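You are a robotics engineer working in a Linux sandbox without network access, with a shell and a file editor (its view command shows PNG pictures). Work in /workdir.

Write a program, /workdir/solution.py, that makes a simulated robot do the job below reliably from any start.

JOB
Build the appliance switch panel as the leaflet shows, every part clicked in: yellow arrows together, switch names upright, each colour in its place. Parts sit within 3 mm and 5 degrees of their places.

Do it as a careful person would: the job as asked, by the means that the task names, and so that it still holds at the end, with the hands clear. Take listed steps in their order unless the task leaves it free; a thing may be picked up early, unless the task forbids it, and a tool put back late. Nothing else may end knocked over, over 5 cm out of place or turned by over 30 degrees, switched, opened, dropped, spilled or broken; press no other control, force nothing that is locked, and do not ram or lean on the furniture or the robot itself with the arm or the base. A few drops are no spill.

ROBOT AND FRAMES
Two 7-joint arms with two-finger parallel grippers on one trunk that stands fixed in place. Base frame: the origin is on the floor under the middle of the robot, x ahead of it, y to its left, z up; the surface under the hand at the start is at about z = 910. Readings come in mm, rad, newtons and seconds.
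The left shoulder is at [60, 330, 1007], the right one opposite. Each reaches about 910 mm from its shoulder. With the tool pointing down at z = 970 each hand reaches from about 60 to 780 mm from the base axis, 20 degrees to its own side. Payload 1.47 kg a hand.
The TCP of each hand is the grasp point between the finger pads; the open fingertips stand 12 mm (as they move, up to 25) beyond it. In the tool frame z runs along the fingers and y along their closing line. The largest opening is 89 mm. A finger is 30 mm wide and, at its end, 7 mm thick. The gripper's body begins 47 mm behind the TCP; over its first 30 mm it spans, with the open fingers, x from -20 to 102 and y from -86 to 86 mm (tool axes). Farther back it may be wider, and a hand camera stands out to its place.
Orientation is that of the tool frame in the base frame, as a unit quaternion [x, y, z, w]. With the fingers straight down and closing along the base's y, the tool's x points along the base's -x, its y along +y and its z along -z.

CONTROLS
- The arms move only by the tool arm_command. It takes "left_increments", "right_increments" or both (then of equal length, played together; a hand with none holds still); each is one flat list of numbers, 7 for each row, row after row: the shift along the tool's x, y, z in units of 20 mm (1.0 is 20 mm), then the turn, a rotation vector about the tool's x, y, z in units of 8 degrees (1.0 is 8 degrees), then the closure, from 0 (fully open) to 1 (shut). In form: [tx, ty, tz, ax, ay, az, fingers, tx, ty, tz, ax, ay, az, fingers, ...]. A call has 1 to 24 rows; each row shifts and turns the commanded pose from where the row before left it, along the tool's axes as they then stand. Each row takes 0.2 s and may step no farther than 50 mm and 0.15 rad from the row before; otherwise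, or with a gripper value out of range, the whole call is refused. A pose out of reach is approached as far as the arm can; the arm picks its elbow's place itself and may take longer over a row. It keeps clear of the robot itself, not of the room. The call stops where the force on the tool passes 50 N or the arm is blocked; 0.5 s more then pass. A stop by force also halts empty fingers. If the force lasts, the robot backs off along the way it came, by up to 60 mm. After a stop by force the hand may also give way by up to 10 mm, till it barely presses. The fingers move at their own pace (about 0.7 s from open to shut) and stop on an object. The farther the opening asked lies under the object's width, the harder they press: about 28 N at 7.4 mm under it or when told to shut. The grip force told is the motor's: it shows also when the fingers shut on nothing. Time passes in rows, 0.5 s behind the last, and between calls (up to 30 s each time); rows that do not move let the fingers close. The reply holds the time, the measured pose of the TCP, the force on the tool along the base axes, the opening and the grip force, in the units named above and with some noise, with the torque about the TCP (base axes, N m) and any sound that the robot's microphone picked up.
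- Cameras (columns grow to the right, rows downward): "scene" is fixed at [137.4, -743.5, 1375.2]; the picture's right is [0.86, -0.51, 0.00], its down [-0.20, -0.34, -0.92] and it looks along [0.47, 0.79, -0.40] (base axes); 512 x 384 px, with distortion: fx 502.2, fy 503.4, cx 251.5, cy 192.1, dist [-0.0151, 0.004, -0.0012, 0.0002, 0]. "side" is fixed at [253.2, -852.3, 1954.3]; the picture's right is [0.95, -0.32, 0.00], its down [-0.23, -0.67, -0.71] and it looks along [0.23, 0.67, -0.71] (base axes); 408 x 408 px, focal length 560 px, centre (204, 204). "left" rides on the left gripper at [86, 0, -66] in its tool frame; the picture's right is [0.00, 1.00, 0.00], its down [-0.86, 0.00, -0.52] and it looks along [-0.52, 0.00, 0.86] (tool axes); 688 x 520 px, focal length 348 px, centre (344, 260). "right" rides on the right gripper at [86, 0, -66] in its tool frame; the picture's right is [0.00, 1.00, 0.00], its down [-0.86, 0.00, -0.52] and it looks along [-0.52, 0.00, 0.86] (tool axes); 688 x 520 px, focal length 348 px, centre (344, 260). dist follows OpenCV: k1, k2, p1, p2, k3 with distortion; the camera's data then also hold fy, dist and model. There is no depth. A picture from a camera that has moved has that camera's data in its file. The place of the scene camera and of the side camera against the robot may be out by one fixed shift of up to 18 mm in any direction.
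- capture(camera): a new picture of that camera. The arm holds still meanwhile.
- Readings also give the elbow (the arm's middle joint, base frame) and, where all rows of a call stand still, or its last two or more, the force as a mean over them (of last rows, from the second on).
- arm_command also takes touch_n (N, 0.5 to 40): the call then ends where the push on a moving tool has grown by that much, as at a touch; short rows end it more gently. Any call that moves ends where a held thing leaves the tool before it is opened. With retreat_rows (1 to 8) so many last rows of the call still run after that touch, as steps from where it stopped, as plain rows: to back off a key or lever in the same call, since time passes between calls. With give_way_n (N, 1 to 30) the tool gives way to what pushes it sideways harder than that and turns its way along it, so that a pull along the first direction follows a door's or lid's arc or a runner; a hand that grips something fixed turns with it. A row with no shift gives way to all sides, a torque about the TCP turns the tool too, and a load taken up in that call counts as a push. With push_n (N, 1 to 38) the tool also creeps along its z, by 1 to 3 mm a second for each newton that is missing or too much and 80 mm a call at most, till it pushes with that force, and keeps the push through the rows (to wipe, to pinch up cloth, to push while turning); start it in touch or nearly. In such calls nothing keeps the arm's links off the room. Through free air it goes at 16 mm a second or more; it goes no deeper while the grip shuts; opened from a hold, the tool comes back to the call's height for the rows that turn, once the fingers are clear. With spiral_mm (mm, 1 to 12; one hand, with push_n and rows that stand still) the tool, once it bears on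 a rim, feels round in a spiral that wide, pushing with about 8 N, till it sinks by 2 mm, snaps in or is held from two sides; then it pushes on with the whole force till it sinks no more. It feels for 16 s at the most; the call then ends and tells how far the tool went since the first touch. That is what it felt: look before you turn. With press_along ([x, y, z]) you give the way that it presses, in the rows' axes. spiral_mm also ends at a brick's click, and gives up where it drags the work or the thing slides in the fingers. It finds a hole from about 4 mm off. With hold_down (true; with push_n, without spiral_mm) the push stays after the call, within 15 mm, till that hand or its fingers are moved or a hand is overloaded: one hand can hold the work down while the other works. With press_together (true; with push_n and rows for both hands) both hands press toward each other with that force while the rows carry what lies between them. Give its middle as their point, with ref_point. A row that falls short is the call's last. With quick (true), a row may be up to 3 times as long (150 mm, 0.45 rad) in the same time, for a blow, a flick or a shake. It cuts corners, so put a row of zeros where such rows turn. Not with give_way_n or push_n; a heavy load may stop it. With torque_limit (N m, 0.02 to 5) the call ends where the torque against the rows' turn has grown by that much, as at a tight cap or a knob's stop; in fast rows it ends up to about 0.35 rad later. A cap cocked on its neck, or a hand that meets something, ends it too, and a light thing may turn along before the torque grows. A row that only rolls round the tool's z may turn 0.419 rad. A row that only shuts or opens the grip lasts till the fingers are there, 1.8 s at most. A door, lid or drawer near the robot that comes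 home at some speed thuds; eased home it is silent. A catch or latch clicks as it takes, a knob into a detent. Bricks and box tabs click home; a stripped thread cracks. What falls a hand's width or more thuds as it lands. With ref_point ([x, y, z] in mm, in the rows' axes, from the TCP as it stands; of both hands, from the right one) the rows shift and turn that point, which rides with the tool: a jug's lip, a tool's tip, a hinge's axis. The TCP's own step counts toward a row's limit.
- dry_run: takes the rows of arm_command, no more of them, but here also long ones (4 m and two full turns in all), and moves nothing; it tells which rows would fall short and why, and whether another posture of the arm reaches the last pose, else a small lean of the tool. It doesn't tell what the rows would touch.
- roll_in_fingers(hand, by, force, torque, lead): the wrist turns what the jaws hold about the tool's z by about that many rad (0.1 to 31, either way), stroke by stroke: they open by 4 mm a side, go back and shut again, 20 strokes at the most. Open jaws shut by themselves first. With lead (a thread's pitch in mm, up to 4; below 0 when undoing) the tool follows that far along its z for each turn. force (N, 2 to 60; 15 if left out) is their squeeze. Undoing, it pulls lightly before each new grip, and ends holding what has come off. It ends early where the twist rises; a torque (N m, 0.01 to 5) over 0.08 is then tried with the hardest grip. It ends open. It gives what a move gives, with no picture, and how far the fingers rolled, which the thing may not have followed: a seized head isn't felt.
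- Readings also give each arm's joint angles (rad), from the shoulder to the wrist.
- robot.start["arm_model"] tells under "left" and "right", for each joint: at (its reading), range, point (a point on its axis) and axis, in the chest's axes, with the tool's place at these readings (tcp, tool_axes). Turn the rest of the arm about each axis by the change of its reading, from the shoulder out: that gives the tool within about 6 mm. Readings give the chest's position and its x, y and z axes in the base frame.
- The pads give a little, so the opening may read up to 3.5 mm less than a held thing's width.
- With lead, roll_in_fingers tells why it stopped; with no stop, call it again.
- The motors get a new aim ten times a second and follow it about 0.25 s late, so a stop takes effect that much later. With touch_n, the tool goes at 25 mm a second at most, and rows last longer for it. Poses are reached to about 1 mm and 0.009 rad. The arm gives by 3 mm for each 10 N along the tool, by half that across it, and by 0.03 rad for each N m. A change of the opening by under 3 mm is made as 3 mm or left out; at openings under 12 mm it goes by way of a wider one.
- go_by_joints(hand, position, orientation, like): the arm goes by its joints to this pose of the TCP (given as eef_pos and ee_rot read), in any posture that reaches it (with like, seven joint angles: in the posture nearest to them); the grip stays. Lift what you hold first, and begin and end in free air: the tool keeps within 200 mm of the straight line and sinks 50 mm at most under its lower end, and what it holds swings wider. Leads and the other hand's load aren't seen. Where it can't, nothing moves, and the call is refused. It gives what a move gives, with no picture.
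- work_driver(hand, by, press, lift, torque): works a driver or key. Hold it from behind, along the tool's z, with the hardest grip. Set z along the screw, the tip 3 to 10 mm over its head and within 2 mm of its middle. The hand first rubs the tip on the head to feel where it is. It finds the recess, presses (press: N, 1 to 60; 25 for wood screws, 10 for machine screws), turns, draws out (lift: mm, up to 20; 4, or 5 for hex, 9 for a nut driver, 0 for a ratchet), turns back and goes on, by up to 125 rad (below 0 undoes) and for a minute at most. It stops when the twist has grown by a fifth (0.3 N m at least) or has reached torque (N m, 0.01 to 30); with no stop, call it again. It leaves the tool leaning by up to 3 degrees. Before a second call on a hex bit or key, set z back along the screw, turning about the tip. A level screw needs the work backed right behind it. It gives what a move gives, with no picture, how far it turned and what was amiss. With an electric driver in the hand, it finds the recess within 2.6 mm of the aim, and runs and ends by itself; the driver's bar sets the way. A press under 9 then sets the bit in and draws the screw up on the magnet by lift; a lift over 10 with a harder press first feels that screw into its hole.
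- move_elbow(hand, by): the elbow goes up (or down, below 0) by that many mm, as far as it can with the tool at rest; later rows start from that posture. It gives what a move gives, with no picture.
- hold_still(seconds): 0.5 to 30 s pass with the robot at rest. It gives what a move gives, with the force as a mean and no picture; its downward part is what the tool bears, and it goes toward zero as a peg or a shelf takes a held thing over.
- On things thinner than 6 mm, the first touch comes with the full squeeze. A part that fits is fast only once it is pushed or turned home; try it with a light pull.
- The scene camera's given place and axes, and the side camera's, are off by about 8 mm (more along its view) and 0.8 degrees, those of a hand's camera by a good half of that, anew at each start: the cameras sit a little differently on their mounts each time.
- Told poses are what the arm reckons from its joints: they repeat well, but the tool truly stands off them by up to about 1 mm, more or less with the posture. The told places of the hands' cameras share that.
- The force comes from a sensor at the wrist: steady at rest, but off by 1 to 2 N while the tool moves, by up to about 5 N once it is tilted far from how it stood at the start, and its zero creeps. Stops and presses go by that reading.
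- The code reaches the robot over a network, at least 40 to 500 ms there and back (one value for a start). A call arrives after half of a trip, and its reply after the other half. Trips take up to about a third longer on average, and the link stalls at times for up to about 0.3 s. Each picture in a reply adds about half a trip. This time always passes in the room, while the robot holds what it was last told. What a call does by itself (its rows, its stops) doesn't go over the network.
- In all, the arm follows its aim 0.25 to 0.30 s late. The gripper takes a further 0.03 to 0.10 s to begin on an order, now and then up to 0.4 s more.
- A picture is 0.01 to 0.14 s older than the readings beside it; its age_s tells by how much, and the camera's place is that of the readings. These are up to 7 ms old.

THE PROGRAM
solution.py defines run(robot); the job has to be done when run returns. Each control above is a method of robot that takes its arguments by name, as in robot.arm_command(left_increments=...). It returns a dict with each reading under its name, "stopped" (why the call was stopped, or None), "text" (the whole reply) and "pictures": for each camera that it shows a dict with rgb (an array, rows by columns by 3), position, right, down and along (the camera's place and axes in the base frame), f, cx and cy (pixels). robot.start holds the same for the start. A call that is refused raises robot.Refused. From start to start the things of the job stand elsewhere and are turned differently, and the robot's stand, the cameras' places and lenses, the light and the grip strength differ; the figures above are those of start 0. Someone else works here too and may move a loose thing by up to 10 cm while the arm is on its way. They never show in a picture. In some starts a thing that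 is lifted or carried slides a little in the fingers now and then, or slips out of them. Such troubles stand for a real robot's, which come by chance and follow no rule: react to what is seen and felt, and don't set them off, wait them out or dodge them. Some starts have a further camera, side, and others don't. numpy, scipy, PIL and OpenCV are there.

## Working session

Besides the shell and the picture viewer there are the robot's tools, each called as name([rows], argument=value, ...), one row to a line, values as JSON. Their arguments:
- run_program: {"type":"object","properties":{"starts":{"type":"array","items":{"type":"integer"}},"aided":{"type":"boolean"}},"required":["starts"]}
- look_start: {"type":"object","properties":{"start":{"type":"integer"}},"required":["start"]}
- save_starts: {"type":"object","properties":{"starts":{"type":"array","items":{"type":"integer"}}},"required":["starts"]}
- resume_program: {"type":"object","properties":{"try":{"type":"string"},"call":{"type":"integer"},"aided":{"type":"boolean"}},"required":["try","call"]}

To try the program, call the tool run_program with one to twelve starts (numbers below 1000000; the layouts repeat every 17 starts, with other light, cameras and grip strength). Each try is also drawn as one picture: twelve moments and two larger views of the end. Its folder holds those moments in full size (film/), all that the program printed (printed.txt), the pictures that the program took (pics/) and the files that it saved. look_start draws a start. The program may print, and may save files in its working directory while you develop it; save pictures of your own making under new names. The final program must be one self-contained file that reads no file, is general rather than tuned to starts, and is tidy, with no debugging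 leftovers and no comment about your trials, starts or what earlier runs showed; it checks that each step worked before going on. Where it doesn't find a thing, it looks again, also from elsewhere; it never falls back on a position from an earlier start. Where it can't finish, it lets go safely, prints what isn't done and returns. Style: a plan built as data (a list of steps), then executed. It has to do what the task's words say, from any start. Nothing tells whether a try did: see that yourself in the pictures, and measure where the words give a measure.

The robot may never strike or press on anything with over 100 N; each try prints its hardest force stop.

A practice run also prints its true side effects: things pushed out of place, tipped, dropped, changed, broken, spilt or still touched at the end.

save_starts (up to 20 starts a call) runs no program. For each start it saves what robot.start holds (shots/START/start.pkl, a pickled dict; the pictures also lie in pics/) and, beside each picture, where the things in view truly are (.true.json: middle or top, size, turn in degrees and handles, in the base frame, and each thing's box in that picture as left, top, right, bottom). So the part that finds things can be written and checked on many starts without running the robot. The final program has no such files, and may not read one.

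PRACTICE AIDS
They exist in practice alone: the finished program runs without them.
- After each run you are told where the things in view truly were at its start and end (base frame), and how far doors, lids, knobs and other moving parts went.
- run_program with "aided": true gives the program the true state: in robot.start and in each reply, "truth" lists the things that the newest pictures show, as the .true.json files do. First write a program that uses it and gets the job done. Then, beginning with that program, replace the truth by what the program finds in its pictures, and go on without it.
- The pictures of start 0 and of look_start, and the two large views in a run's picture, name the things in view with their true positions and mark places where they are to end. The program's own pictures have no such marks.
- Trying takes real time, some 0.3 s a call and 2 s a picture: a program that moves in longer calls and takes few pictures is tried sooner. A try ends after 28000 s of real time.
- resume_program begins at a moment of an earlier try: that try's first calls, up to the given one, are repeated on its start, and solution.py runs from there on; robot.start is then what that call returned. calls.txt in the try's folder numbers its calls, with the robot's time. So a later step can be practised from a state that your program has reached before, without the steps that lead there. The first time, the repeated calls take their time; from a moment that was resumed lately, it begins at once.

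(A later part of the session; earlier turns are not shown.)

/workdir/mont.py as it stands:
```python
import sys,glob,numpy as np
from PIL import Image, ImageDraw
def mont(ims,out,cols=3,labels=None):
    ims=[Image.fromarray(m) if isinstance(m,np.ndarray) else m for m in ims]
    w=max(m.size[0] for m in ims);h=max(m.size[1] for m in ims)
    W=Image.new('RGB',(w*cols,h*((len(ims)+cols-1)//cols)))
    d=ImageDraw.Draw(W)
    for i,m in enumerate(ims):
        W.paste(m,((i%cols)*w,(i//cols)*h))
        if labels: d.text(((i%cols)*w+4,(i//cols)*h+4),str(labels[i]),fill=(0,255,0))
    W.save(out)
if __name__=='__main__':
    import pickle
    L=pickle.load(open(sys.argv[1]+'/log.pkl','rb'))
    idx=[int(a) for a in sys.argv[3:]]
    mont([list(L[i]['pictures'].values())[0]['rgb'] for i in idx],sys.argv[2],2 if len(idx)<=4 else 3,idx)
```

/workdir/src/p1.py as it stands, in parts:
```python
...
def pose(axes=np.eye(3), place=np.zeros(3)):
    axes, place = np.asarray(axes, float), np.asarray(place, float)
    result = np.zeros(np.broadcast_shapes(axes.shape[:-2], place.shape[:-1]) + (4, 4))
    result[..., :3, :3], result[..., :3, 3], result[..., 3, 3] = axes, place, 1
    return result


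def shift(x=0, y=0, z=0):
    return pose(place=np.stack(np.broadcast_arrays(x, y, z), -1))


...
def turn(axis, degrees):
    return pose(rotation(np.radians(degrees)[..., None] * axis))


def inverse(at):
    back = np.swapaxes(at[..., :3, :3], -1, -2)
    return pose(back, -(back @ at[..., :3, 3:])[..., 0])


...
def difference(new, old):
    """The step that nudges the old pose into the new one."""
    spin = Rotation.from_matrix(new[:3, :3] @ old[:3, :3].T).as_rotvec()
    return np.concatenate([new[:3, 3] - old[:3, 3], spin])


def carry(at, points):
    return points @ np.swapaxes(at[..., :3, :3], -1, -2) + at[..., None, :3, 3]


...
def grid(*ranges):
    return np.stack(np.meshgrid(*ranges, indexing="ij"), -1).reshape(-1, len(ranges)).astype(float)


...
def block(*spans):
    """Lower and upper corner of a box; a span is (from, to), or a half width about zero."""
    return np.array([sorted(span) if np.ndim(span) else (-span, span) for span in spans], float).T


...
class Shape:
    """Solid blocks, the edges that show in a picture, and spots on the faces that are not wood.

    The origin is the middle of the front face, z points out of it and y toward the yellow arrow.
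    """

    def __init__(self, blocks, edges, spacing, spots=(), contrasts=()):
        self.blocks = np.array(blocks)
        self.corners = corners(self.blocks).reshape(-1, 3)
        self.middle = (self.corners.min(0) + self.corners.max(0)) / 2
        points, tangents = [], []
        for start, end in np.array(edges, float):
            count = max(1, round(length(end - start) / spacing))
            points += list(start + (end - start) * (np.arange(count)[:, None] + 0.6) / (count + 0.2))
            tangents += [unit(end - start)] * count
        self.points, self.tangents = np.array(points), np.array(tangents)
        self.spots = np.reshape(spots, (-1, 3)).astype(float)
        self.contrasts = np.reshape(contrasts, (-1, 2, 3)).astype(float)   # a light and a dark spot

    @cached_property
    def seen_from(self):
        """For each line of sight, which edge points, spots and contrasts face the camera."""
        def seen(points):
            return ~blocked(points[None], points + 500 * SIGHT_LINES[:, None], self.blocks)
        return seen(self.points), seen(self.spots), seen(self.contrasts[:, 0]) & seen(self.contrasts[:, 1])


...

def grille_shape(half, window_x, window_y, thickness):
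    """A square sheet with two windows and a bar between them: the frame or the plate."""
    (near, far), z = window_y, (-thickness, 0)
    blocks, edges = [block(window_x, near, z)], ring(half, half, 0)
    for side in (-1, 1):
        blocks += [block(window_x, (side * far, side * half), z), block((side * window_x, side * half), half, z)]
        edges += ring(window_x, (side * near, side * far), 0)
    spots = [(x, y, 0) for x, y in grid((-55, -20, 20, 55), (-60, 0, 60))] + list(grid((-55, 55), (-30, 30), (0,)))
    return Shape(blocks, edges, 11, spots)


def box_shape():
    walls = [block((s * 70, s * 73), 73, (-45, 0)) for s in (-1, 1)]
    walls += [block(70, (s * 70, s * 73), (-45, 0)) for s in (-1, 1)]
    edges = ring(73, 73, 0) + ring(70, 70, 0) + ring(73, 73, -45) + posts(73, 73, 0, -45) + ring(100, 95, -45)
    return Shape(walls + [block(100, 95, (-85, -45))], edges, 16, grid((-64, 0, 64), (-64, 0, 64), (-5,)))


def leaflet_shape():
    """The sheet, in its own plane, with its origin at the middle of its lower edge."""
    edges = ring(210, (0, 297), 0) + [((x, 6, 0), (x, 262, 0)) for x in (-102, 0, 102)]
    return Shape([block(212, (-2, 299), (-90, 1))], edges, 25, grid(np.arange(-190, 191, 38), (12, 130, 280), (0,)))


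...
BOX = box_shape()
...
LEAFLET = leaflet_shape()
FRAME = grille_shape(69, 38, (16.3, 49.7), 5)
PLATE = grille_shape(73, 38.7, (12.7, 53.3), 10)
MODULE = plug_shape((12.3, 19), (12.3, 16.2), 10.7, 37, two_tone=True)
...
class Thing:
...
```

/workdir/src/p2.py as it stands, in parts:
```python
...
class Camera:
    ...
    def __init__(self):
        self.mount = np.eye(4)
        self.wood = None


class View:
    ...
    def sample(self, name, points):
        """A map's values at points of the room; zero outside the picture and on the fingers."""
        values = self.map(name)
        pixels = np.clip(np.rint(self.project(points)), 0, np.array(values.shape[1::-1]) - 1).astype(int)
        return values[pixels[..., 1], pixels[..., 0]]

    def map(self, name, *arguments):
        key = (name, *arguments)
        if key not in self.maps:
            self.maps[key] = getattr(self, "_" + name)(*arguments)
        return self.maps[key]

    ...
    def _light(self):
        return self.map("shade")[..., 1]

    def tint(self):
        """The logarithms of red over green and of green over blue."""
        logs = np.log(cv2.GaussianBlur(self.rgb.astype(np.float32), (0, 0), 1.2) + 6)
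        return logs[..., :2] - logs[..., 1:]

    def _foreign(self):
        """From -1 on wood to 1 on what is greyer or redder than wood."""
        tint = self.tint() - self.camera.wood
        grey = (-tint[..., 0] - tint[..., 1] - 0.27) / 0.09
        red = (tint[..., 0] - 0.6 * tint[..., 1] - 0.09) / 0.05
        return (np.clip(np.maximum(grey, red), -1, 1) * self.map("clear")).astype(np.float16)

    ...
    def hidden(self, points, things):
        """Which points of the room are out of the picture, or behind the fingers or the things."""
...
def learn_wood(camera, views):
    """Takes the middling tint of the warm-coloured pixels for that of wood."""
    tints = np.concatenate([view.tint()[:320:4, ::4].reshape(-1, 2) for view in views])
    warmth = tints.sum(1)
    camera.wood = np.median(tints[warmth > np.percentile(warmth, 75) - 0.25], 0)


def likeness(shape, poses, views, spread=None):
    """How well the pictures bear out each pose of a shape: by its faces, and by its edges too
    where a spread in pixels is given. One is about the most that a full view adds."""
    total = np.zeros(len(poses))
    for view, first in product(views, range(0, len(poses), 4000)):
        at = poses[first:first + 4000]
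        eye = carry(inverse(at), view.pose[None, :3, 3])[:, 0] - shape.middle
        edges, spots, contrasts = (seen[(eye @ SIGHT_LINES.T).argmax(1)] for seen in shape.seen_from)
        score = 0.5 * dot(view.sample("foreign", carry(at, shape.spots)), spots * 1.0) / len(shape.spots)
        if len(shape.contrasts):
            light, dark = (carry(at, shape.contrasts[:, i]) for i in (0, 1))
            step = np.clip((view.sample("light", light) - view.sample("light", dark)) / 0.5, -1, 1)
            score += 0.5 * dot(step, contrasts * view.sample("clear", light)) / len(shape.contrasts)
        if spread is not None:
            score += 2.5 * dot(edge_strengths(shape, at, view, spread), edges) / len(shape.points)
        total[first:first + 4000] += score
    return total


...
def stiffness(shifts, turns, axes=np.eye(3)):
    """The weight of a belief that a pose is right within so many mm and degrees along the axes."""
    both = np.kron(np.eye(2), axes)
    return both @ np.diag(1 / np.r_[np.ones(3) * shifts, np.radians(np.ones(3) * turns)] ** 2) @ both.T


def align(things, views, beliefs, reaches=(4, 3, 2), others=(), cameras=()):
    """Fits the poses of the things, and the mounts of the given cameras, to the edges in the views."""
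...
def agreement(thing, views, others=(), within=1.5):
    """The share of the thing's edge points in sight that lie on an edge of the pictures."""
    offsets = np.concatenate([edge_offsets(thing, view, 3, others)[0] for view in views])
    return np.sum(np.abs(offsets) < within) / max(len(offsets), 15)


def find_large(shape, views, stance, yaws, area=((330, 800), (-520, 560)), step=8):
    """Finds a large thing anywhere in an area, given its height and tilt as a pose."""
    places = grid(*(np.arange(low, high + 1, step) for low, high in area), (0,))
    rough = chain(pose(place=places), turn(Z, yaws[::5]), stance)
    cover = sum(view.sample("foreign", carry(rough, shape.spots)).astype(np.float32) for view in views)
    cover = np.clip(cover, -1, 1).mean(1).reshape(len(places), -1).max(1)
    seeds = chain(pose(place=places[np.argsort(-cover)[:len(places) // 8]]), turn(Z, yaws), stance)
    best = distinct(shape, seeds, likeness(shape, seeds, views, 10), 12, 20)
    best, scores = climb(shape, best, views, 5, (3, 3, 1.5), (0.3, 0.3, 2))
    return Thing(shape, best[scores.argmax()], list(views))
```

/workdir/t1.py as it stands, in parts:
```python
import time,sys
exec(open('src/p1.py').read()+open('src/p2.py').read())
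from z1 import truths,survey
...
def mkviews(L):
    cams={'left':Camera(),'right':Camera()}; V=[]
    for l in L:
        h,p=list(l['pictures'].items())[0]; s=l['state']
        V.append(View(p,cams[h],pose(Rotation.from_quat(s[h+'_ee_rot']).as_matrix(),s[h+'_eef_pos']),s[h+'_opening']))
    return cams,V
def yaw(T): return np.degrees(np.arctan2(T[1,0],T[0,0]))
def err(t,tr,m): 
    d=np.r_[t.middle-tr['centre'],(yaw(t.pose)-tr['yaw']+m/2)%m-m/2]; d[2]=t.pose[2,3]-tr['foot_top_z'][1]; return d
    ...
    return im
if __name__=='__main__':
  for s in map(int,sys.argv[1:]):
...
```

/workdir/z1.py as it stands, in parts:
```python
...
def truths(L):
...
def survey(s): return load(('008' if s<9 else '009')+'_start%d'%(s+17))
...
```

View /workdir/v/a.png

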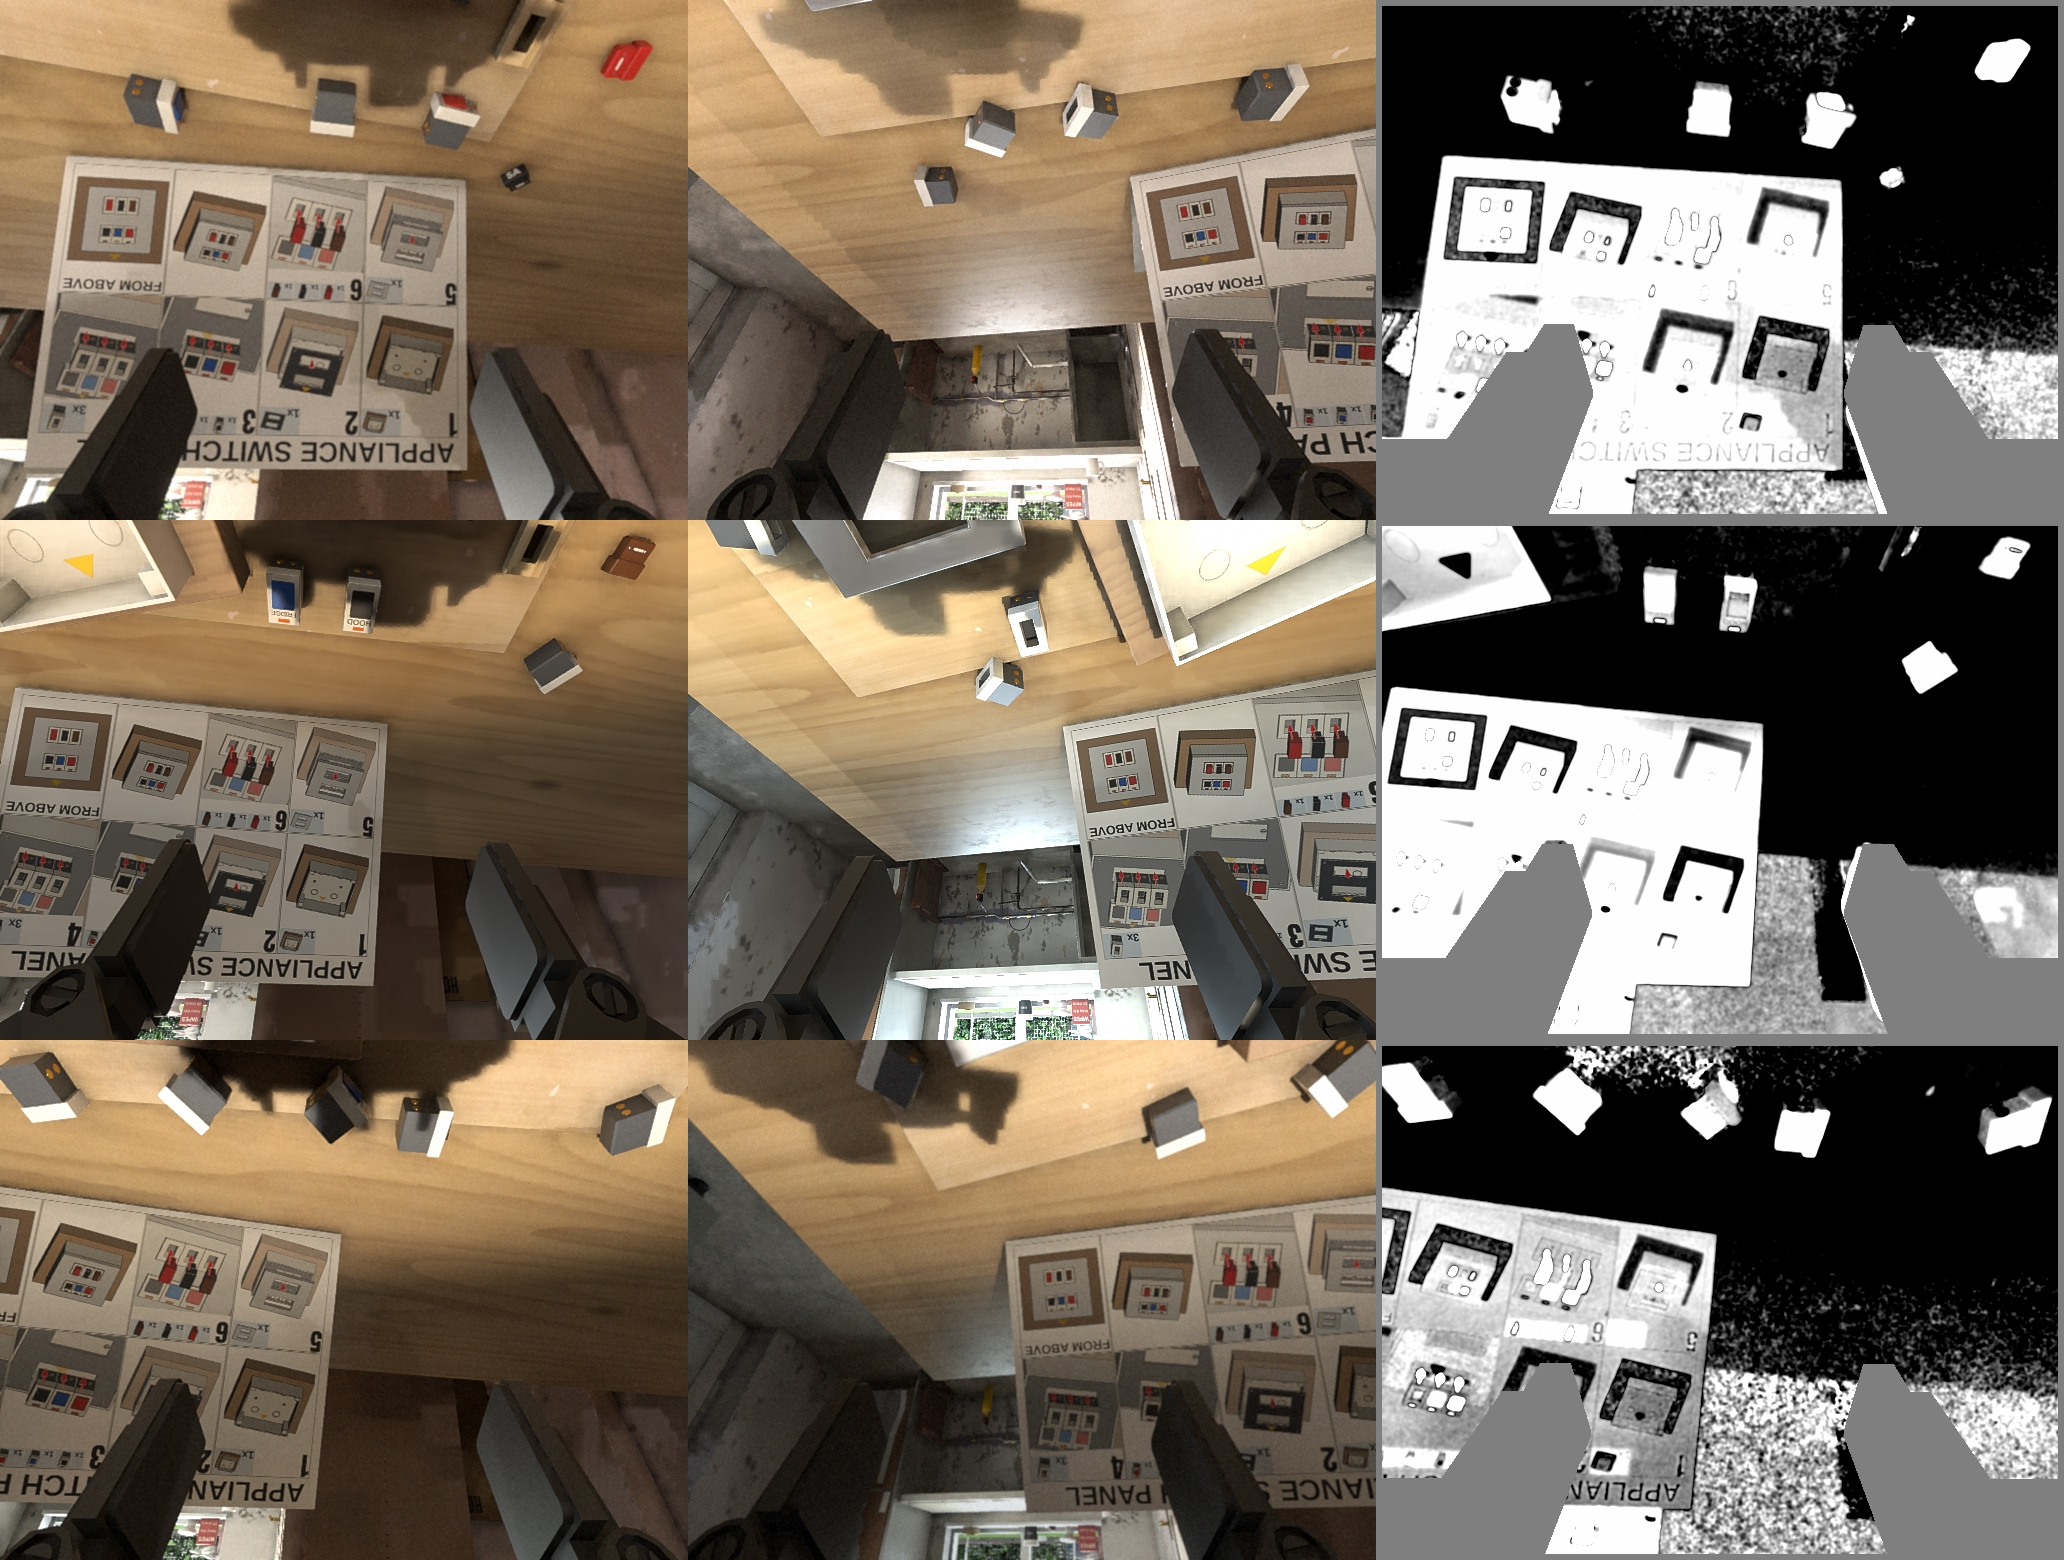

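```bash
cd /workdir; python3 - <<'EOF'
import re
s=open('src/p1.py').read()
s=s.replace("""    def __init__(self, blocks, edges, spacing, spots=(), contrasts=()):
        self.blocks = np.array(blocks)""","""    def __init__(self, blocks, edges, spacing, spots=(), contrasts=(), tone=0, arrows=()):
        self.blocks, self.tone, self.arrows = np.array(blocks), tone, np.reshape(arrows, (-1, 3))""")
s=s.replace("def grille_shape(half, window_x, window_y, thickness):","def grille_shape(half, window_x, window_y, thickness, **marks):")
s=s.replace("return Shape(blocks, edges, 11, spots)","return Shape(blocks, edges, 11, spots, **marks)")
s=s.replace("""grid((-64, 0, 64), (-64, 0, 64), (-5,)))""","""grid((-64, 0, 64), (-64, 0, 64), (-5,)),
                 tone=1, arrows=np.r_[grid((-3, 3), (42, 46), (-42,)), grid((-3, 3), (80, 84), (-44.5,))])""")
s=s.replace("Shape([block(212, (-2, 299), (-90, 1))], edges, 25, grid(np.arange(-190, 191, 38), (12, 130, 280), (0,)))","Shape([block(210, (0, 297), (-90, 0))], edges, 25, grid(np.arange(-190, 191, 38), (6, 125), (0,)))")
s=s.replace("(16.3, 49.7), 5)","(16.3, 49.7), 5, tone=-1, arrows=grid((-3, 3), (56, 59), (0,)))").replace("(12.7, 53.3), 10)","(12.7, 53.3), 10, tone=1)")
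s=s.replace("""    The origin is the middle of the front face, z points out of it and y toward the yellow arrow.
""","""    The origin is the middle of the front face, z points out of it and y toward the yellow arrow.
    The tone is 1 for a light thing and -1 for a dark one; the arrows are spots that are yellow.
""")
open('src/p1.py','w').write(s)
s=open('src/p2.py').read()
s=s.replace("self.wood = None","self.wood_tint = self.wood_light = None").replace("self.tint() - self.camera.wood","self.tint() - self.camera.wood_tint")
s=s.replace("""        return self.map("shade")[..., 1]
""","""        return (self.map("shade")[..., 1] - self.camera.wood_light) * self.map("clear")

    def _yellow(self):
        return np.clip(self.tint()[..., 1] - self.camera.wood_tint[1] - 0.2, 0, 0.5) * self.map("clear")
""")
s=s.replace("""    camera.wood = np.median(tints[warmth > np.percentile(warmth, 75) - 0.25], 0)
""","""    warm = warmth > np.percentile(warmth, 75) - 0.25
    camera.wood_tint = np.median(tints[warm], 0)
    camera.wood_light = np.median(np.concatenate([view.map("shade")[:320:4, ::4, 1].ravel() for view in views])[warm])
""")
s=s.replace("""        if len(shape.contrasts):
""","""        if shape.tone:
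            score += 0.5 * shape.tone * np.clip(view.sample("light", carry(at, shape.spots)), -0.5, 0.5).mean(1)
        if len(shape.contrasts):
""")
s=s.replace("len(places) // 8]","max(len(places) // 12, 600)]")
s=s.replace("""    return Thing(shape, best[scores.argmax()], list(views))
""","""    return Thing(shape, best[scores.argmax()], list(views))


def face_arrow(thing, views, yaws, others=()):
    \"\"\"Turns the thing's pose so that y points along its yellow arrow; False if none shows.\"\"\"
    options = thing.pose @ turn(Z, yaws)
    yellow = np.zeros(len(options))
    for view, (i, option) in product(views, enumerate(options)):
        spots = carry(option, thing.shape.arrows)
        yellow[i] += np.sum(view.sample("yellow", spots) * ~view.hidden(spots, [thing, *others]))
    thing.pose = options[yellow.argmax()]
    return yellow.max() > 0.5 + 2 * np.sort(yellow)[-2]
""")
open('src/p2.py','w').write(s)
s=open('t1.py').read()
s=s[:s.index("if __name__")]+'''
def big(s):
    L=survey(s); T=truths(L); cams,V=mkviews(L); t0=time.time()
    for h,c in cams.items(): learn_wood(c,[v for v in V[2:] if v.camera is c])
    top=[V[i] for i in(5,6,7,15,16,17)]
    fr=find_large(FRAME,top,shift(z=938),np.arange(0,180,6.))
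    pl=find_large(PLATE,top,shift(z=943),np.arange(0,180,6.))
    bx=find_large(BOX,top,shift(z=1004),np.arange(0,90,6.))
    VV=V[:11]+V[12:21]
    a=face_arrow(bx,VV,[0,90,180,270]),face_arrow(fr,VV,[0,180],[bx])
    flat=stiffness((5,5,.5),(.2,.2,3))
    fr.pose[2,3]=938; pl.pose[2,3]=943
    for t in (fr,pl): t.pose=pose(turn(Z,yaw(t.pose))[:3,:3],t.pose[:3,3])
    align([fr,pl,bx],VV,[flat,flat,stiffness(5,3)],(14,12,10,8,6,4,3,3),cameras=list(cams.values()))
    for v in V: v.maps.clear()
    lf=find_large(LEAFLET,[V[i] for i in(2,12,9,10,19,20)],shift(z=910)@turn(X,63.3),np.arange(-110,-69,2.),((700,950),(-300,300)))
    return L,T,cams,V,fr,pl,bx,lf,a,time.time()-t0
if __name__=='__main__':
  import pickle
  for s in map(int,sys.argv[1:]):
    L,T,cams,V,fr,pl,bx,lf,a,dt=big(s)
    t=T['switch leaflet']; l=inverse(shift(*t['centre'][:2],910)@turn(Z,t['yaw']))@lf.pose
    pickle.dump(([c.mount for c in cams.values()],[t.pose for t in(fr,pl,bx,lf)]),open(f'v/big{s}.pkl','wb'))
    print(s,'%.0f'%dt,*map(int,a),err(fr,T['grid frame'],360),err(pl,T['face plate'],180),err(bx,T['back box block'],360),l[:3,3],round(yaw(l),1),[difference(c.mount,np.eye(4))[:3] for c in cams.values()],np.array([100*agreement(t,V[2:11]+V[12:21],[bx]*(t is not bx)) for t in(fr,pl,bx)]).astype(int),flush=True)
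'''
open('t1.py','w').write(s)
EOF
python3 t1.py 0 1 2 3 4 5 6 7 8 & python3 t1.py 9 10 11 12 13 14 15 16; wait
```

```text
9 9 1 1 [-0.4  0.1  0.2  0.3] [-0.1 -0.7 -0.5  0.4] [-0.  -0.2  0.2 -0. ] [  2.8 -73.1   0.8] 3.7 [array([ 5.5, -2.9,  1.1]), array([-1.9,  2.5,  6.6])] [98 91 92]
0 10 1 1 [-0.  -0.4 -0.2 -0.2] [ 1.5 -0.6 -0.4 -0.1] [ 1.1 -0.3 -0.1  0. ] [  0.7 -93.9   1.2] 0.5 [array([ 2.9, -4.8,  4.1]), array([-2.9,  2. ,  0.4])] [94 93 91]
1 8 1 1 [ 0.2 -1.4 -0.4  0.1] [-0.2 -1.3 -0.7  0.2] [ 0.3 -0.4 -0.1  0.1] [  1.9 -94.    0.4] 0.0 [array([-1.5, -4.1,  0.1]), array([ 2.4,  3.9, -4.9])] [98 94 93]
10 9 1 1 [-0.2 -0.6 -0.8  0.3] [-0.3 -0.5 -1.3  0.5] [-0.  -0.3 -0.5  0.2] [  0.3 -95.4   1.1] 0.5 [array([-1.1,  1.9, -2.3]), array([0.5, 2.2, 4.7])] [98 89 91]
11 9 1 1 [-0.4  0.3  0.1  0.4] [-0.2 -0.6 -0.3  0.4] [0.  0.4 0.1 0.4] [  1.5 -95.1  -0.9] -0.3 [array([ 1.2, -1.4,  2.8]), array([ 2.7, -1.6, -1.9])] [98 87 91]
2 9 1 1 [-0.1 -0.6 -0.2  0.4] [ 1.1  0.5 -1.3  0.6] [ 0.5  1.5 -0.2  0.2] [ -1.3 -95.1   1.3] -0.4 [array([-4.6,  0.2, 11.7]), array([-0.8,  0.6,  0.9])] [92 93 84]
12 9 1 1 [-0.7  0.6 -0.5 -0.4] [ 0.1 -0.2 -0.9 -0.4] [-1.2 -0.1 -0.4 -0.4] [  0.2 -95.6   1.9] 0.4 [array([-0.6,  0.9,  2. ]), array([ -2.8,   2.8, -11.7])] [97 87 95]
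3 9 1 1 [-0.4 -0.4 -0.3  0.2] [ 0.5  0.3 -0.3  0.2] [-0.8  0.  -3.1  0.6] [  1.4 -94.7   1.8] 0.8 [array([-1.8, -2.5,  5.8]), array([-1.2, -1.2, -6.9])] [97 89 89]
4 9 1 1 [-1.  -0.5 -0.5 -0.3] [-0.6 -0.3 -0.8 -0.3] [-0.4 -1.  -0.5  0.4] [  2.3 -94.6  -0. ] 0.4 [array([ 2.2, -4.3, -6.3]), array([-1.2, -3.7, -2.2])] [98 90 95]
13 9 1 1 [0.4 0.1 0.  0.1] [ 0.3 -0.2 -0.3  0.1] [ 0.6  0.4 -0.3  0. ] [ -1.4 -94.1   0.7] 0.2 [array([ 2.1,  0.9, -3.7]), array([ 1.4, -3.3, -1.5])] [90 89 89]
5 9 0 1 [-0.2 -0.  -0.4 -0.1] [-0.7 -0.4 -1.1 -0.1] [-0.3  0.1 -0.4  0.3] [  0.2 -95.    1.4] 0.2 [array([ 2.5,  4.7, -3.2]), array([-2.7,  4.5, -0.3])] [98 91 90]
14 9 1 1 [ 0.2 -0.1 -0.7 -0. ] [-0.3  0.4 -1.5 -0.1] [-0.1  0.3 -0.6  0.1] [  1.2 -94.4  -0.1] 0.5 [array([-3.5,  2.8, -2.2]), array([-0.7, -4.2,  6.6])] [97 92 92]
6 9 1 1 [ 0.5 -0.1 -0.1 -0. ] [ 0.7 -0.5 -0.6 -0. ] [ 0.5 -0.1 -0.3 -0. ] [ -0.4 -93.3   0.1] -0.5 [array([-2.7, -2.1,  4.4]), array([-1. ,  0.8, -8.2])] [99 92 93]
15 9 1 1 [-0.9  0.5 -0.3 -0. ] [-1.3  0.8 -1.   0.1] [-1.1  0.9 -0.7  0. ] [ -0.4 -93.8  -0.2] 0.3 [array([-4. , -3.5, -4.3]), array([ 1. , -2.6, -7.4])] [97 85 89]
7 8 1 1 [-1.   0.4  0.3 -0.5] [-0.1  0.4 -0.5 -0.3] [ 0.1  0.2  0.2 -0.3] [  0.2 -94.7   1.3] 0.7 [array([ 0.2, -3.1, -9. ]), array([-1.3, -2. , -6.6])] [96 89 84]
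16 8 1 1 [ 0.2 -0.6 -0.5 -0. ] [-0.4 -1.6  0.2 -0.1] [ 0.4 -0.8 -6.   0.1] [  2.2 -95.2   1.9] 0.2 [array([-1.9,  1.6,  5.6]), array([-2.4, -1.4, -7. ])] [97 87 90]
8 4 1 1 [ 0.2  0.3  0.4 -0.2] [ 0.  -0.9 -0.5 -0.2] [ 0.   0.4  0.1 -0.1] [ -0.5 -94.5   0.4] 0.4 [array([ 2.1,  3. , -5.4]), array([-1.2, -0.3,  2.2])] [99 97 91]
```

```bash
cd /workdir; ls; cat src/p1.py
```

```text
cams8.pkl
e1.py
e2.py
e3.py
e4.py
e5.py
e6.py
geo.py
geo2.py
k0.py
kin.py
kin_.py
lib0.py
lib1.py
lib2.py
mont.py
pics
runs
shots
solution.py
src
start0
t1.py
t2.py
tl.py
u.py
v
z1.py
z2.py
"""Builds the appliance switch panel of the leaflet.

The hand cameras survey the table, and models of the things are fitted to the pictures. Each part
is then picked up, stood upright on the table first if it lies on its side, set into its place and
pressed until it is heard to click. Lengths are in mm, and a pose is a 4 x 4 matrix.
"""
from dataclasses import dataclass, field
from functools import cached_property
from itertools import product

import cv2
import numpy as np
from scipy.spatial.transform import Rotation

# ---------------------------------------------------------------------------------------- poses

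X, Y, Z = np.eye(3)
TABLE = 910.0


def pose(axes=np.eye(3), place=np.zeros(3)):
    axes, place = np.asarray(axes, float), np.asarray(place, float)
    result = np.zeros(np.broadcast_shapes(axes.shape[:-2], place.shape[:-1]) + (4, 4))
    result[..., :3, :3], result[..., :3, 3], result[..., 3, 3] = axes, place, 1
    return result


def shift(x=0, y=0, z=0):
    return pose(place=np.stack(np.broadcast_arrays(x, y, z), -1))


def rotation(vector):
    vector = np.asarray(vector, float)
    return Rotation.from_rotvec(vector.reshape(-1, 3)).as_matrix().reshape(vector.shape + (3,))


def turn(axis, degrees):
    return pose(rotation(np.radians(degrees)[..., None] * axis))


def inverse(at):
    back = np.swapaxes(at[..., :3, :3], -1, -2)
    return pose(back, -(back @ at[..., :3, 3:])[..., 0])


def nudged(at, step):
    """The pose moved by step[:3] and turned about its own origin by step[3:], in base axes."""
    return pose(rotation(step[..., 3:]) @ at[..., :3, :3], at[..., :3, 3] + step[..., :3])


def difference(new, old):
    """The step that nudges the old pose into the new one."""
    spin = Rotation.from_matrix(new[:3, :3] @ old[:3, :3].T).as_rotvec()
    return np.concatenate([new[:3, 3] - old[:3, 3], spin])


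def carry(at, points):
    return points @ np.swapaxes(at[..., :3, :3], -1, -2) + at[..., None, :3, 3]


def chain(*sets):
    """Every product of one pose out of each set."""
    result = np.eye(4)[None]
    for poses in sets:
        result = (result[:, None] @ np.reshape(poses, (1, -1, 4, 4))).reshape(-1, 4, 4)
    return result


def grid(*ranges):
    return np.stack(np.meshgrid(*ranges, indexing="ij"), -1).reshape(-1, len(ranges)).astype(float)


def length(vector):
    return np.linalg.norm(vector, axis=-1)


def unit(vector):
    return vector / np.maximum(length(vector), 1e-9)[..., None]


def dot(a, b):
    return (a * b).sum(-1)


# --------------------------------------------------------------------------------------- shapes

def block(*spans):
    """Lower and upper corner of a box; a span is (from, to), or a half width about zero."""
    return np.array([sorted(span) if np.ndim(span) else (-span, span) for span in spans], float).T


def corners(blocks):
    return np.array([list(product(*one.T)) for one in blocks])


def ring(x, y, z):
    """The four edges of a level rectangle."""
    (x0, y0), (x1, y1) = block(x, y)
    points = [(x0, y0, z), (x1, y0, z), (x1, y1, z), (x0, y1, z)]
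    return [(points[i - 1], points[i]) for i in range(4)]


def posts(x, y, top, bottom):
    return [((a * x, b * y, top), (a * x, b * y, bottom)) for a in (-1, 1) for b in (-1, 1)]


def blocked(starts, ends, blocks, inset=0.2):
    """Whether each straight line passes through any of the blocks."""
    way = (ends - starts)[..., None, :]
    way = np.where(np.abs(way) < 1e-9, 1e-9, way)
    near = (blocks[:, 0] + inset - starts[..., None, :]) / way
    far = (blocks[:, 1] - inset - starts[..., None, :]) / way
    enter, leave = np.minimum(near, far).max(-1), np.maximum(near, far).min(-1)
    return ((enter < leave) & (leave > 0) & (enter < 1)).any(-1)


def sphere_points(count):
    height, around = np.linspace(-1, 1, 2 * count + 1)[1::2], np.arange(count) * 2.39996
    return np.c_[np.sqrt(1 - height ** 2)[:, None] * np.c_[np.cos(around), np.sin(around)], height]


SIGHT_LINES = sphere_points(300)


class Shape:
    """Solid blocks, the edges that show in a picture, and spots on the faces that are not wood.

    The origin is the middle of the front face, z points out of it and y toward the yellow arrow.
    The tone is 1 for a light thing and -1 for a dark one; the arrows are spots that are yellow.
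    """

    def __init__(self, blocks, edges, spacing, spots=(), contrasts=(), tone=0, arrows=()):
        self.blocks, self.tone, self.arrows = np.array(blocks), tone, np.reshape(arrows, (-1, 3))
        self.corners = corners(self.blocks).reshape(-1, 3)
        self.middle = (self.corners.min(0) + self.corners.max(0)) / 2
        points, tangents = [], []
        for start, end in np.array(edges, float):
            count = max(1, round(length(end - start) / spacing))
            points += list(start + (end - start) * (np.arange(count)[:, None] + 0.6) / (count + 0.2))
            tangents += [unit(end - start)] * count
        self.points, self.tangents = np.array(points), np.array(tangents)
        self.spots = np.reshape(spots, (-1, 3)).astype(float)
        self.contrasts = np.reshape(contrasts, (-1, 2, 3)).astype(float)   # a light and a dark spot

    @cached_property
    def seen_from(self):
        """For each line of sight, which edge points, spots and contrasts face the camera."""
        def seen(points):
            return ~blocked(points[None], points + 500 * SIGHT_LINES[:, None], self.blocks)
        return seen(self.points), seen(self.spots), seen(self.contrasts[:, 0]) & seen(self.contrasts[:, 1])


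def side_spots(x, y, z):
    """Two spots on each side face of a block, at one height."""
    return ([(a * x, b * y / 2, z) for a in (-1, 1) for b in (-1, 1)]
            + [(a * x / 2, b * y, z) for a in (-1, 1) for b in (-1, 1)])


def plug_shape(head, body, head_height, height, face_edges=(), two_tone=False):
    """A head on a narrower body that tapers at its end: a module or a fuse carrier."""
    foot = body[0] - 1.5, body[1] - 1.5
    edges = (ring(*head, 0) + ring(*head, -head_height) + posts(*head, 0, -head_height)
             + posts(*body, -head_height, 2 - height) + ring(body[0] - 0.4, body[1] - 0.4, -height))
    blocks = [block(*head, (-head_height, 0)), block(*body, (1.5 - height, -head_height)),
              block(*foot, (-height, 1.5 - height))]
    upper = side_spots(*head, -head_height / 2)
    lower = side_spots(*body, -head_height - 6)
    ends = [(a * foot[0] / 2, b * foot[1] / 2, z) for a in (-1, 1) for b in (-1, 1) for z in (0, -height)]
    return Shape(blocks, edges + list(face_edges), height / 7.5,
                 upper + lower + side_spots(*body, 5 - height) + ends, list(zip(upper, lower)) * two_tone)


def grille_shape(half, window_x, window_y, thickness, **marks):
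    """A square sheet with two windows and a bar between them: the frame or the plate."""
    (near, far), z = window_y, (-thickness, 0)
    blocks, edges = [block(window_x, near, z)], ring(half, half, 0)
    for side in (-1, 1):
        blocks += [block(window_x, (side * far, side * half), z), block((side * window_x, side * half), half, z)]
        edges += ring(window_x, (side * near, side * far), 0)
    spots = [(x, y, 0) for x, y in grid((-55, -20, 20, 55), (-60, 0, 60))] + list(grid((-55, 55), (-30, 30), (0,)))
    return Shape(blocks, edges, 11, spots, **marks)


def box_shape():
    walls = [block((s * 70, s * 73), 73, (-45, 0)) for s in (-1, 1)]
    walls += [block(70, (s * 70, s * 73), (-45, 0)) for s in (-1, 1)]
    edges = ring(73, 73, 0) + ring(70, 70, 0) + ring(73, 73, -45) + posts(73, 73, 0, -45) + ring(100, 95, -45)
    return Shape(walls + [block(100, 95, (-85, -45))], edges, 16, grid((-64, 0, 64), (-64, 0, 64), (-5,)),
                 tone=1, arrows=np.r_[grid((-3, 3), (42, 46), (-42,)), grid((-3, 3), (80, 84), (-44.5,))])


def leaflet_shape():
    """The sheet, in its own plane, with its origin at the middle of its lower edge."""
    edges = ring(210, (0, 297), 0) + [((x, 6, 0), (x, 262, 0)) for x in (-102, 0, 102)]
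    return Shape([block(210, (0, 297), (-90, 0))], edges, 25, grid(np.arange(-190, 191, 38), (6, 125), (0,)))


def board_shape():
    """The parts board with its three nests, and the rails for the frame and the plate."""
    nests = [block((-350, -320), (y - 22, y + 22), (0, 13)) for y in (40, -20, -80)]
    rails = [block((x - 6, x + 6), (-101, 21), (0, 14)) for x in (-264, -156, 161, 269)]
    return Shape([block(360, 135, (-9, 0))] + nests + rails, ring(360, 135, 0), 40)


BOX = box_shape()
BOARD = board_shape()
LEAFLET = leaflet_shape()
FRAME = grille_shape(69, 38, (16.3, 49.7), 5, tone=-1, arrows=grid((-3, 3), (56, 59), (0,)))
PLATE = grille_shape(73, 38.7, (12.7, 53.3), 10, tone=1)
MODULE = plug_shape((12.3, 19), (12.3, 16.2), 10.7, 37, two_tone=True)
CARRIER = plug_shape((7, 13), (5.1, 11), 11, 25)


def fingertip(opening):
    """How far the fingertips stand beyond the tool's centre point."""
    return np.sqrt(55 ** 2 - (opening / 2 - 9) ** 2) - 30.04


def finger_blocks(opening):
    inner, tip = opening / 2, fingertip(opening)
    sizes = ((15, 7, 0, 11), (15, 12.5, 11, 42), (16, 27, 36, 62))
    return np.array([block(x, (side * inner, side * (inner + thick)), (tip - back, tip - front))
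                     for x, thick, front, back in sizes for side in (-1, 1)])


@dataclass(eq=False)
class Thing:
    shape: Shape
    pose: np.ndarray
    views: list = field(default_factory=list)   # the pictures of it since it last moved
    kind: str = ""
    colour: str = ""
    fitted: bool = False

    @property
    def middle(self):
        return carry(self.pose, self.shape.middle[None])[0]
```

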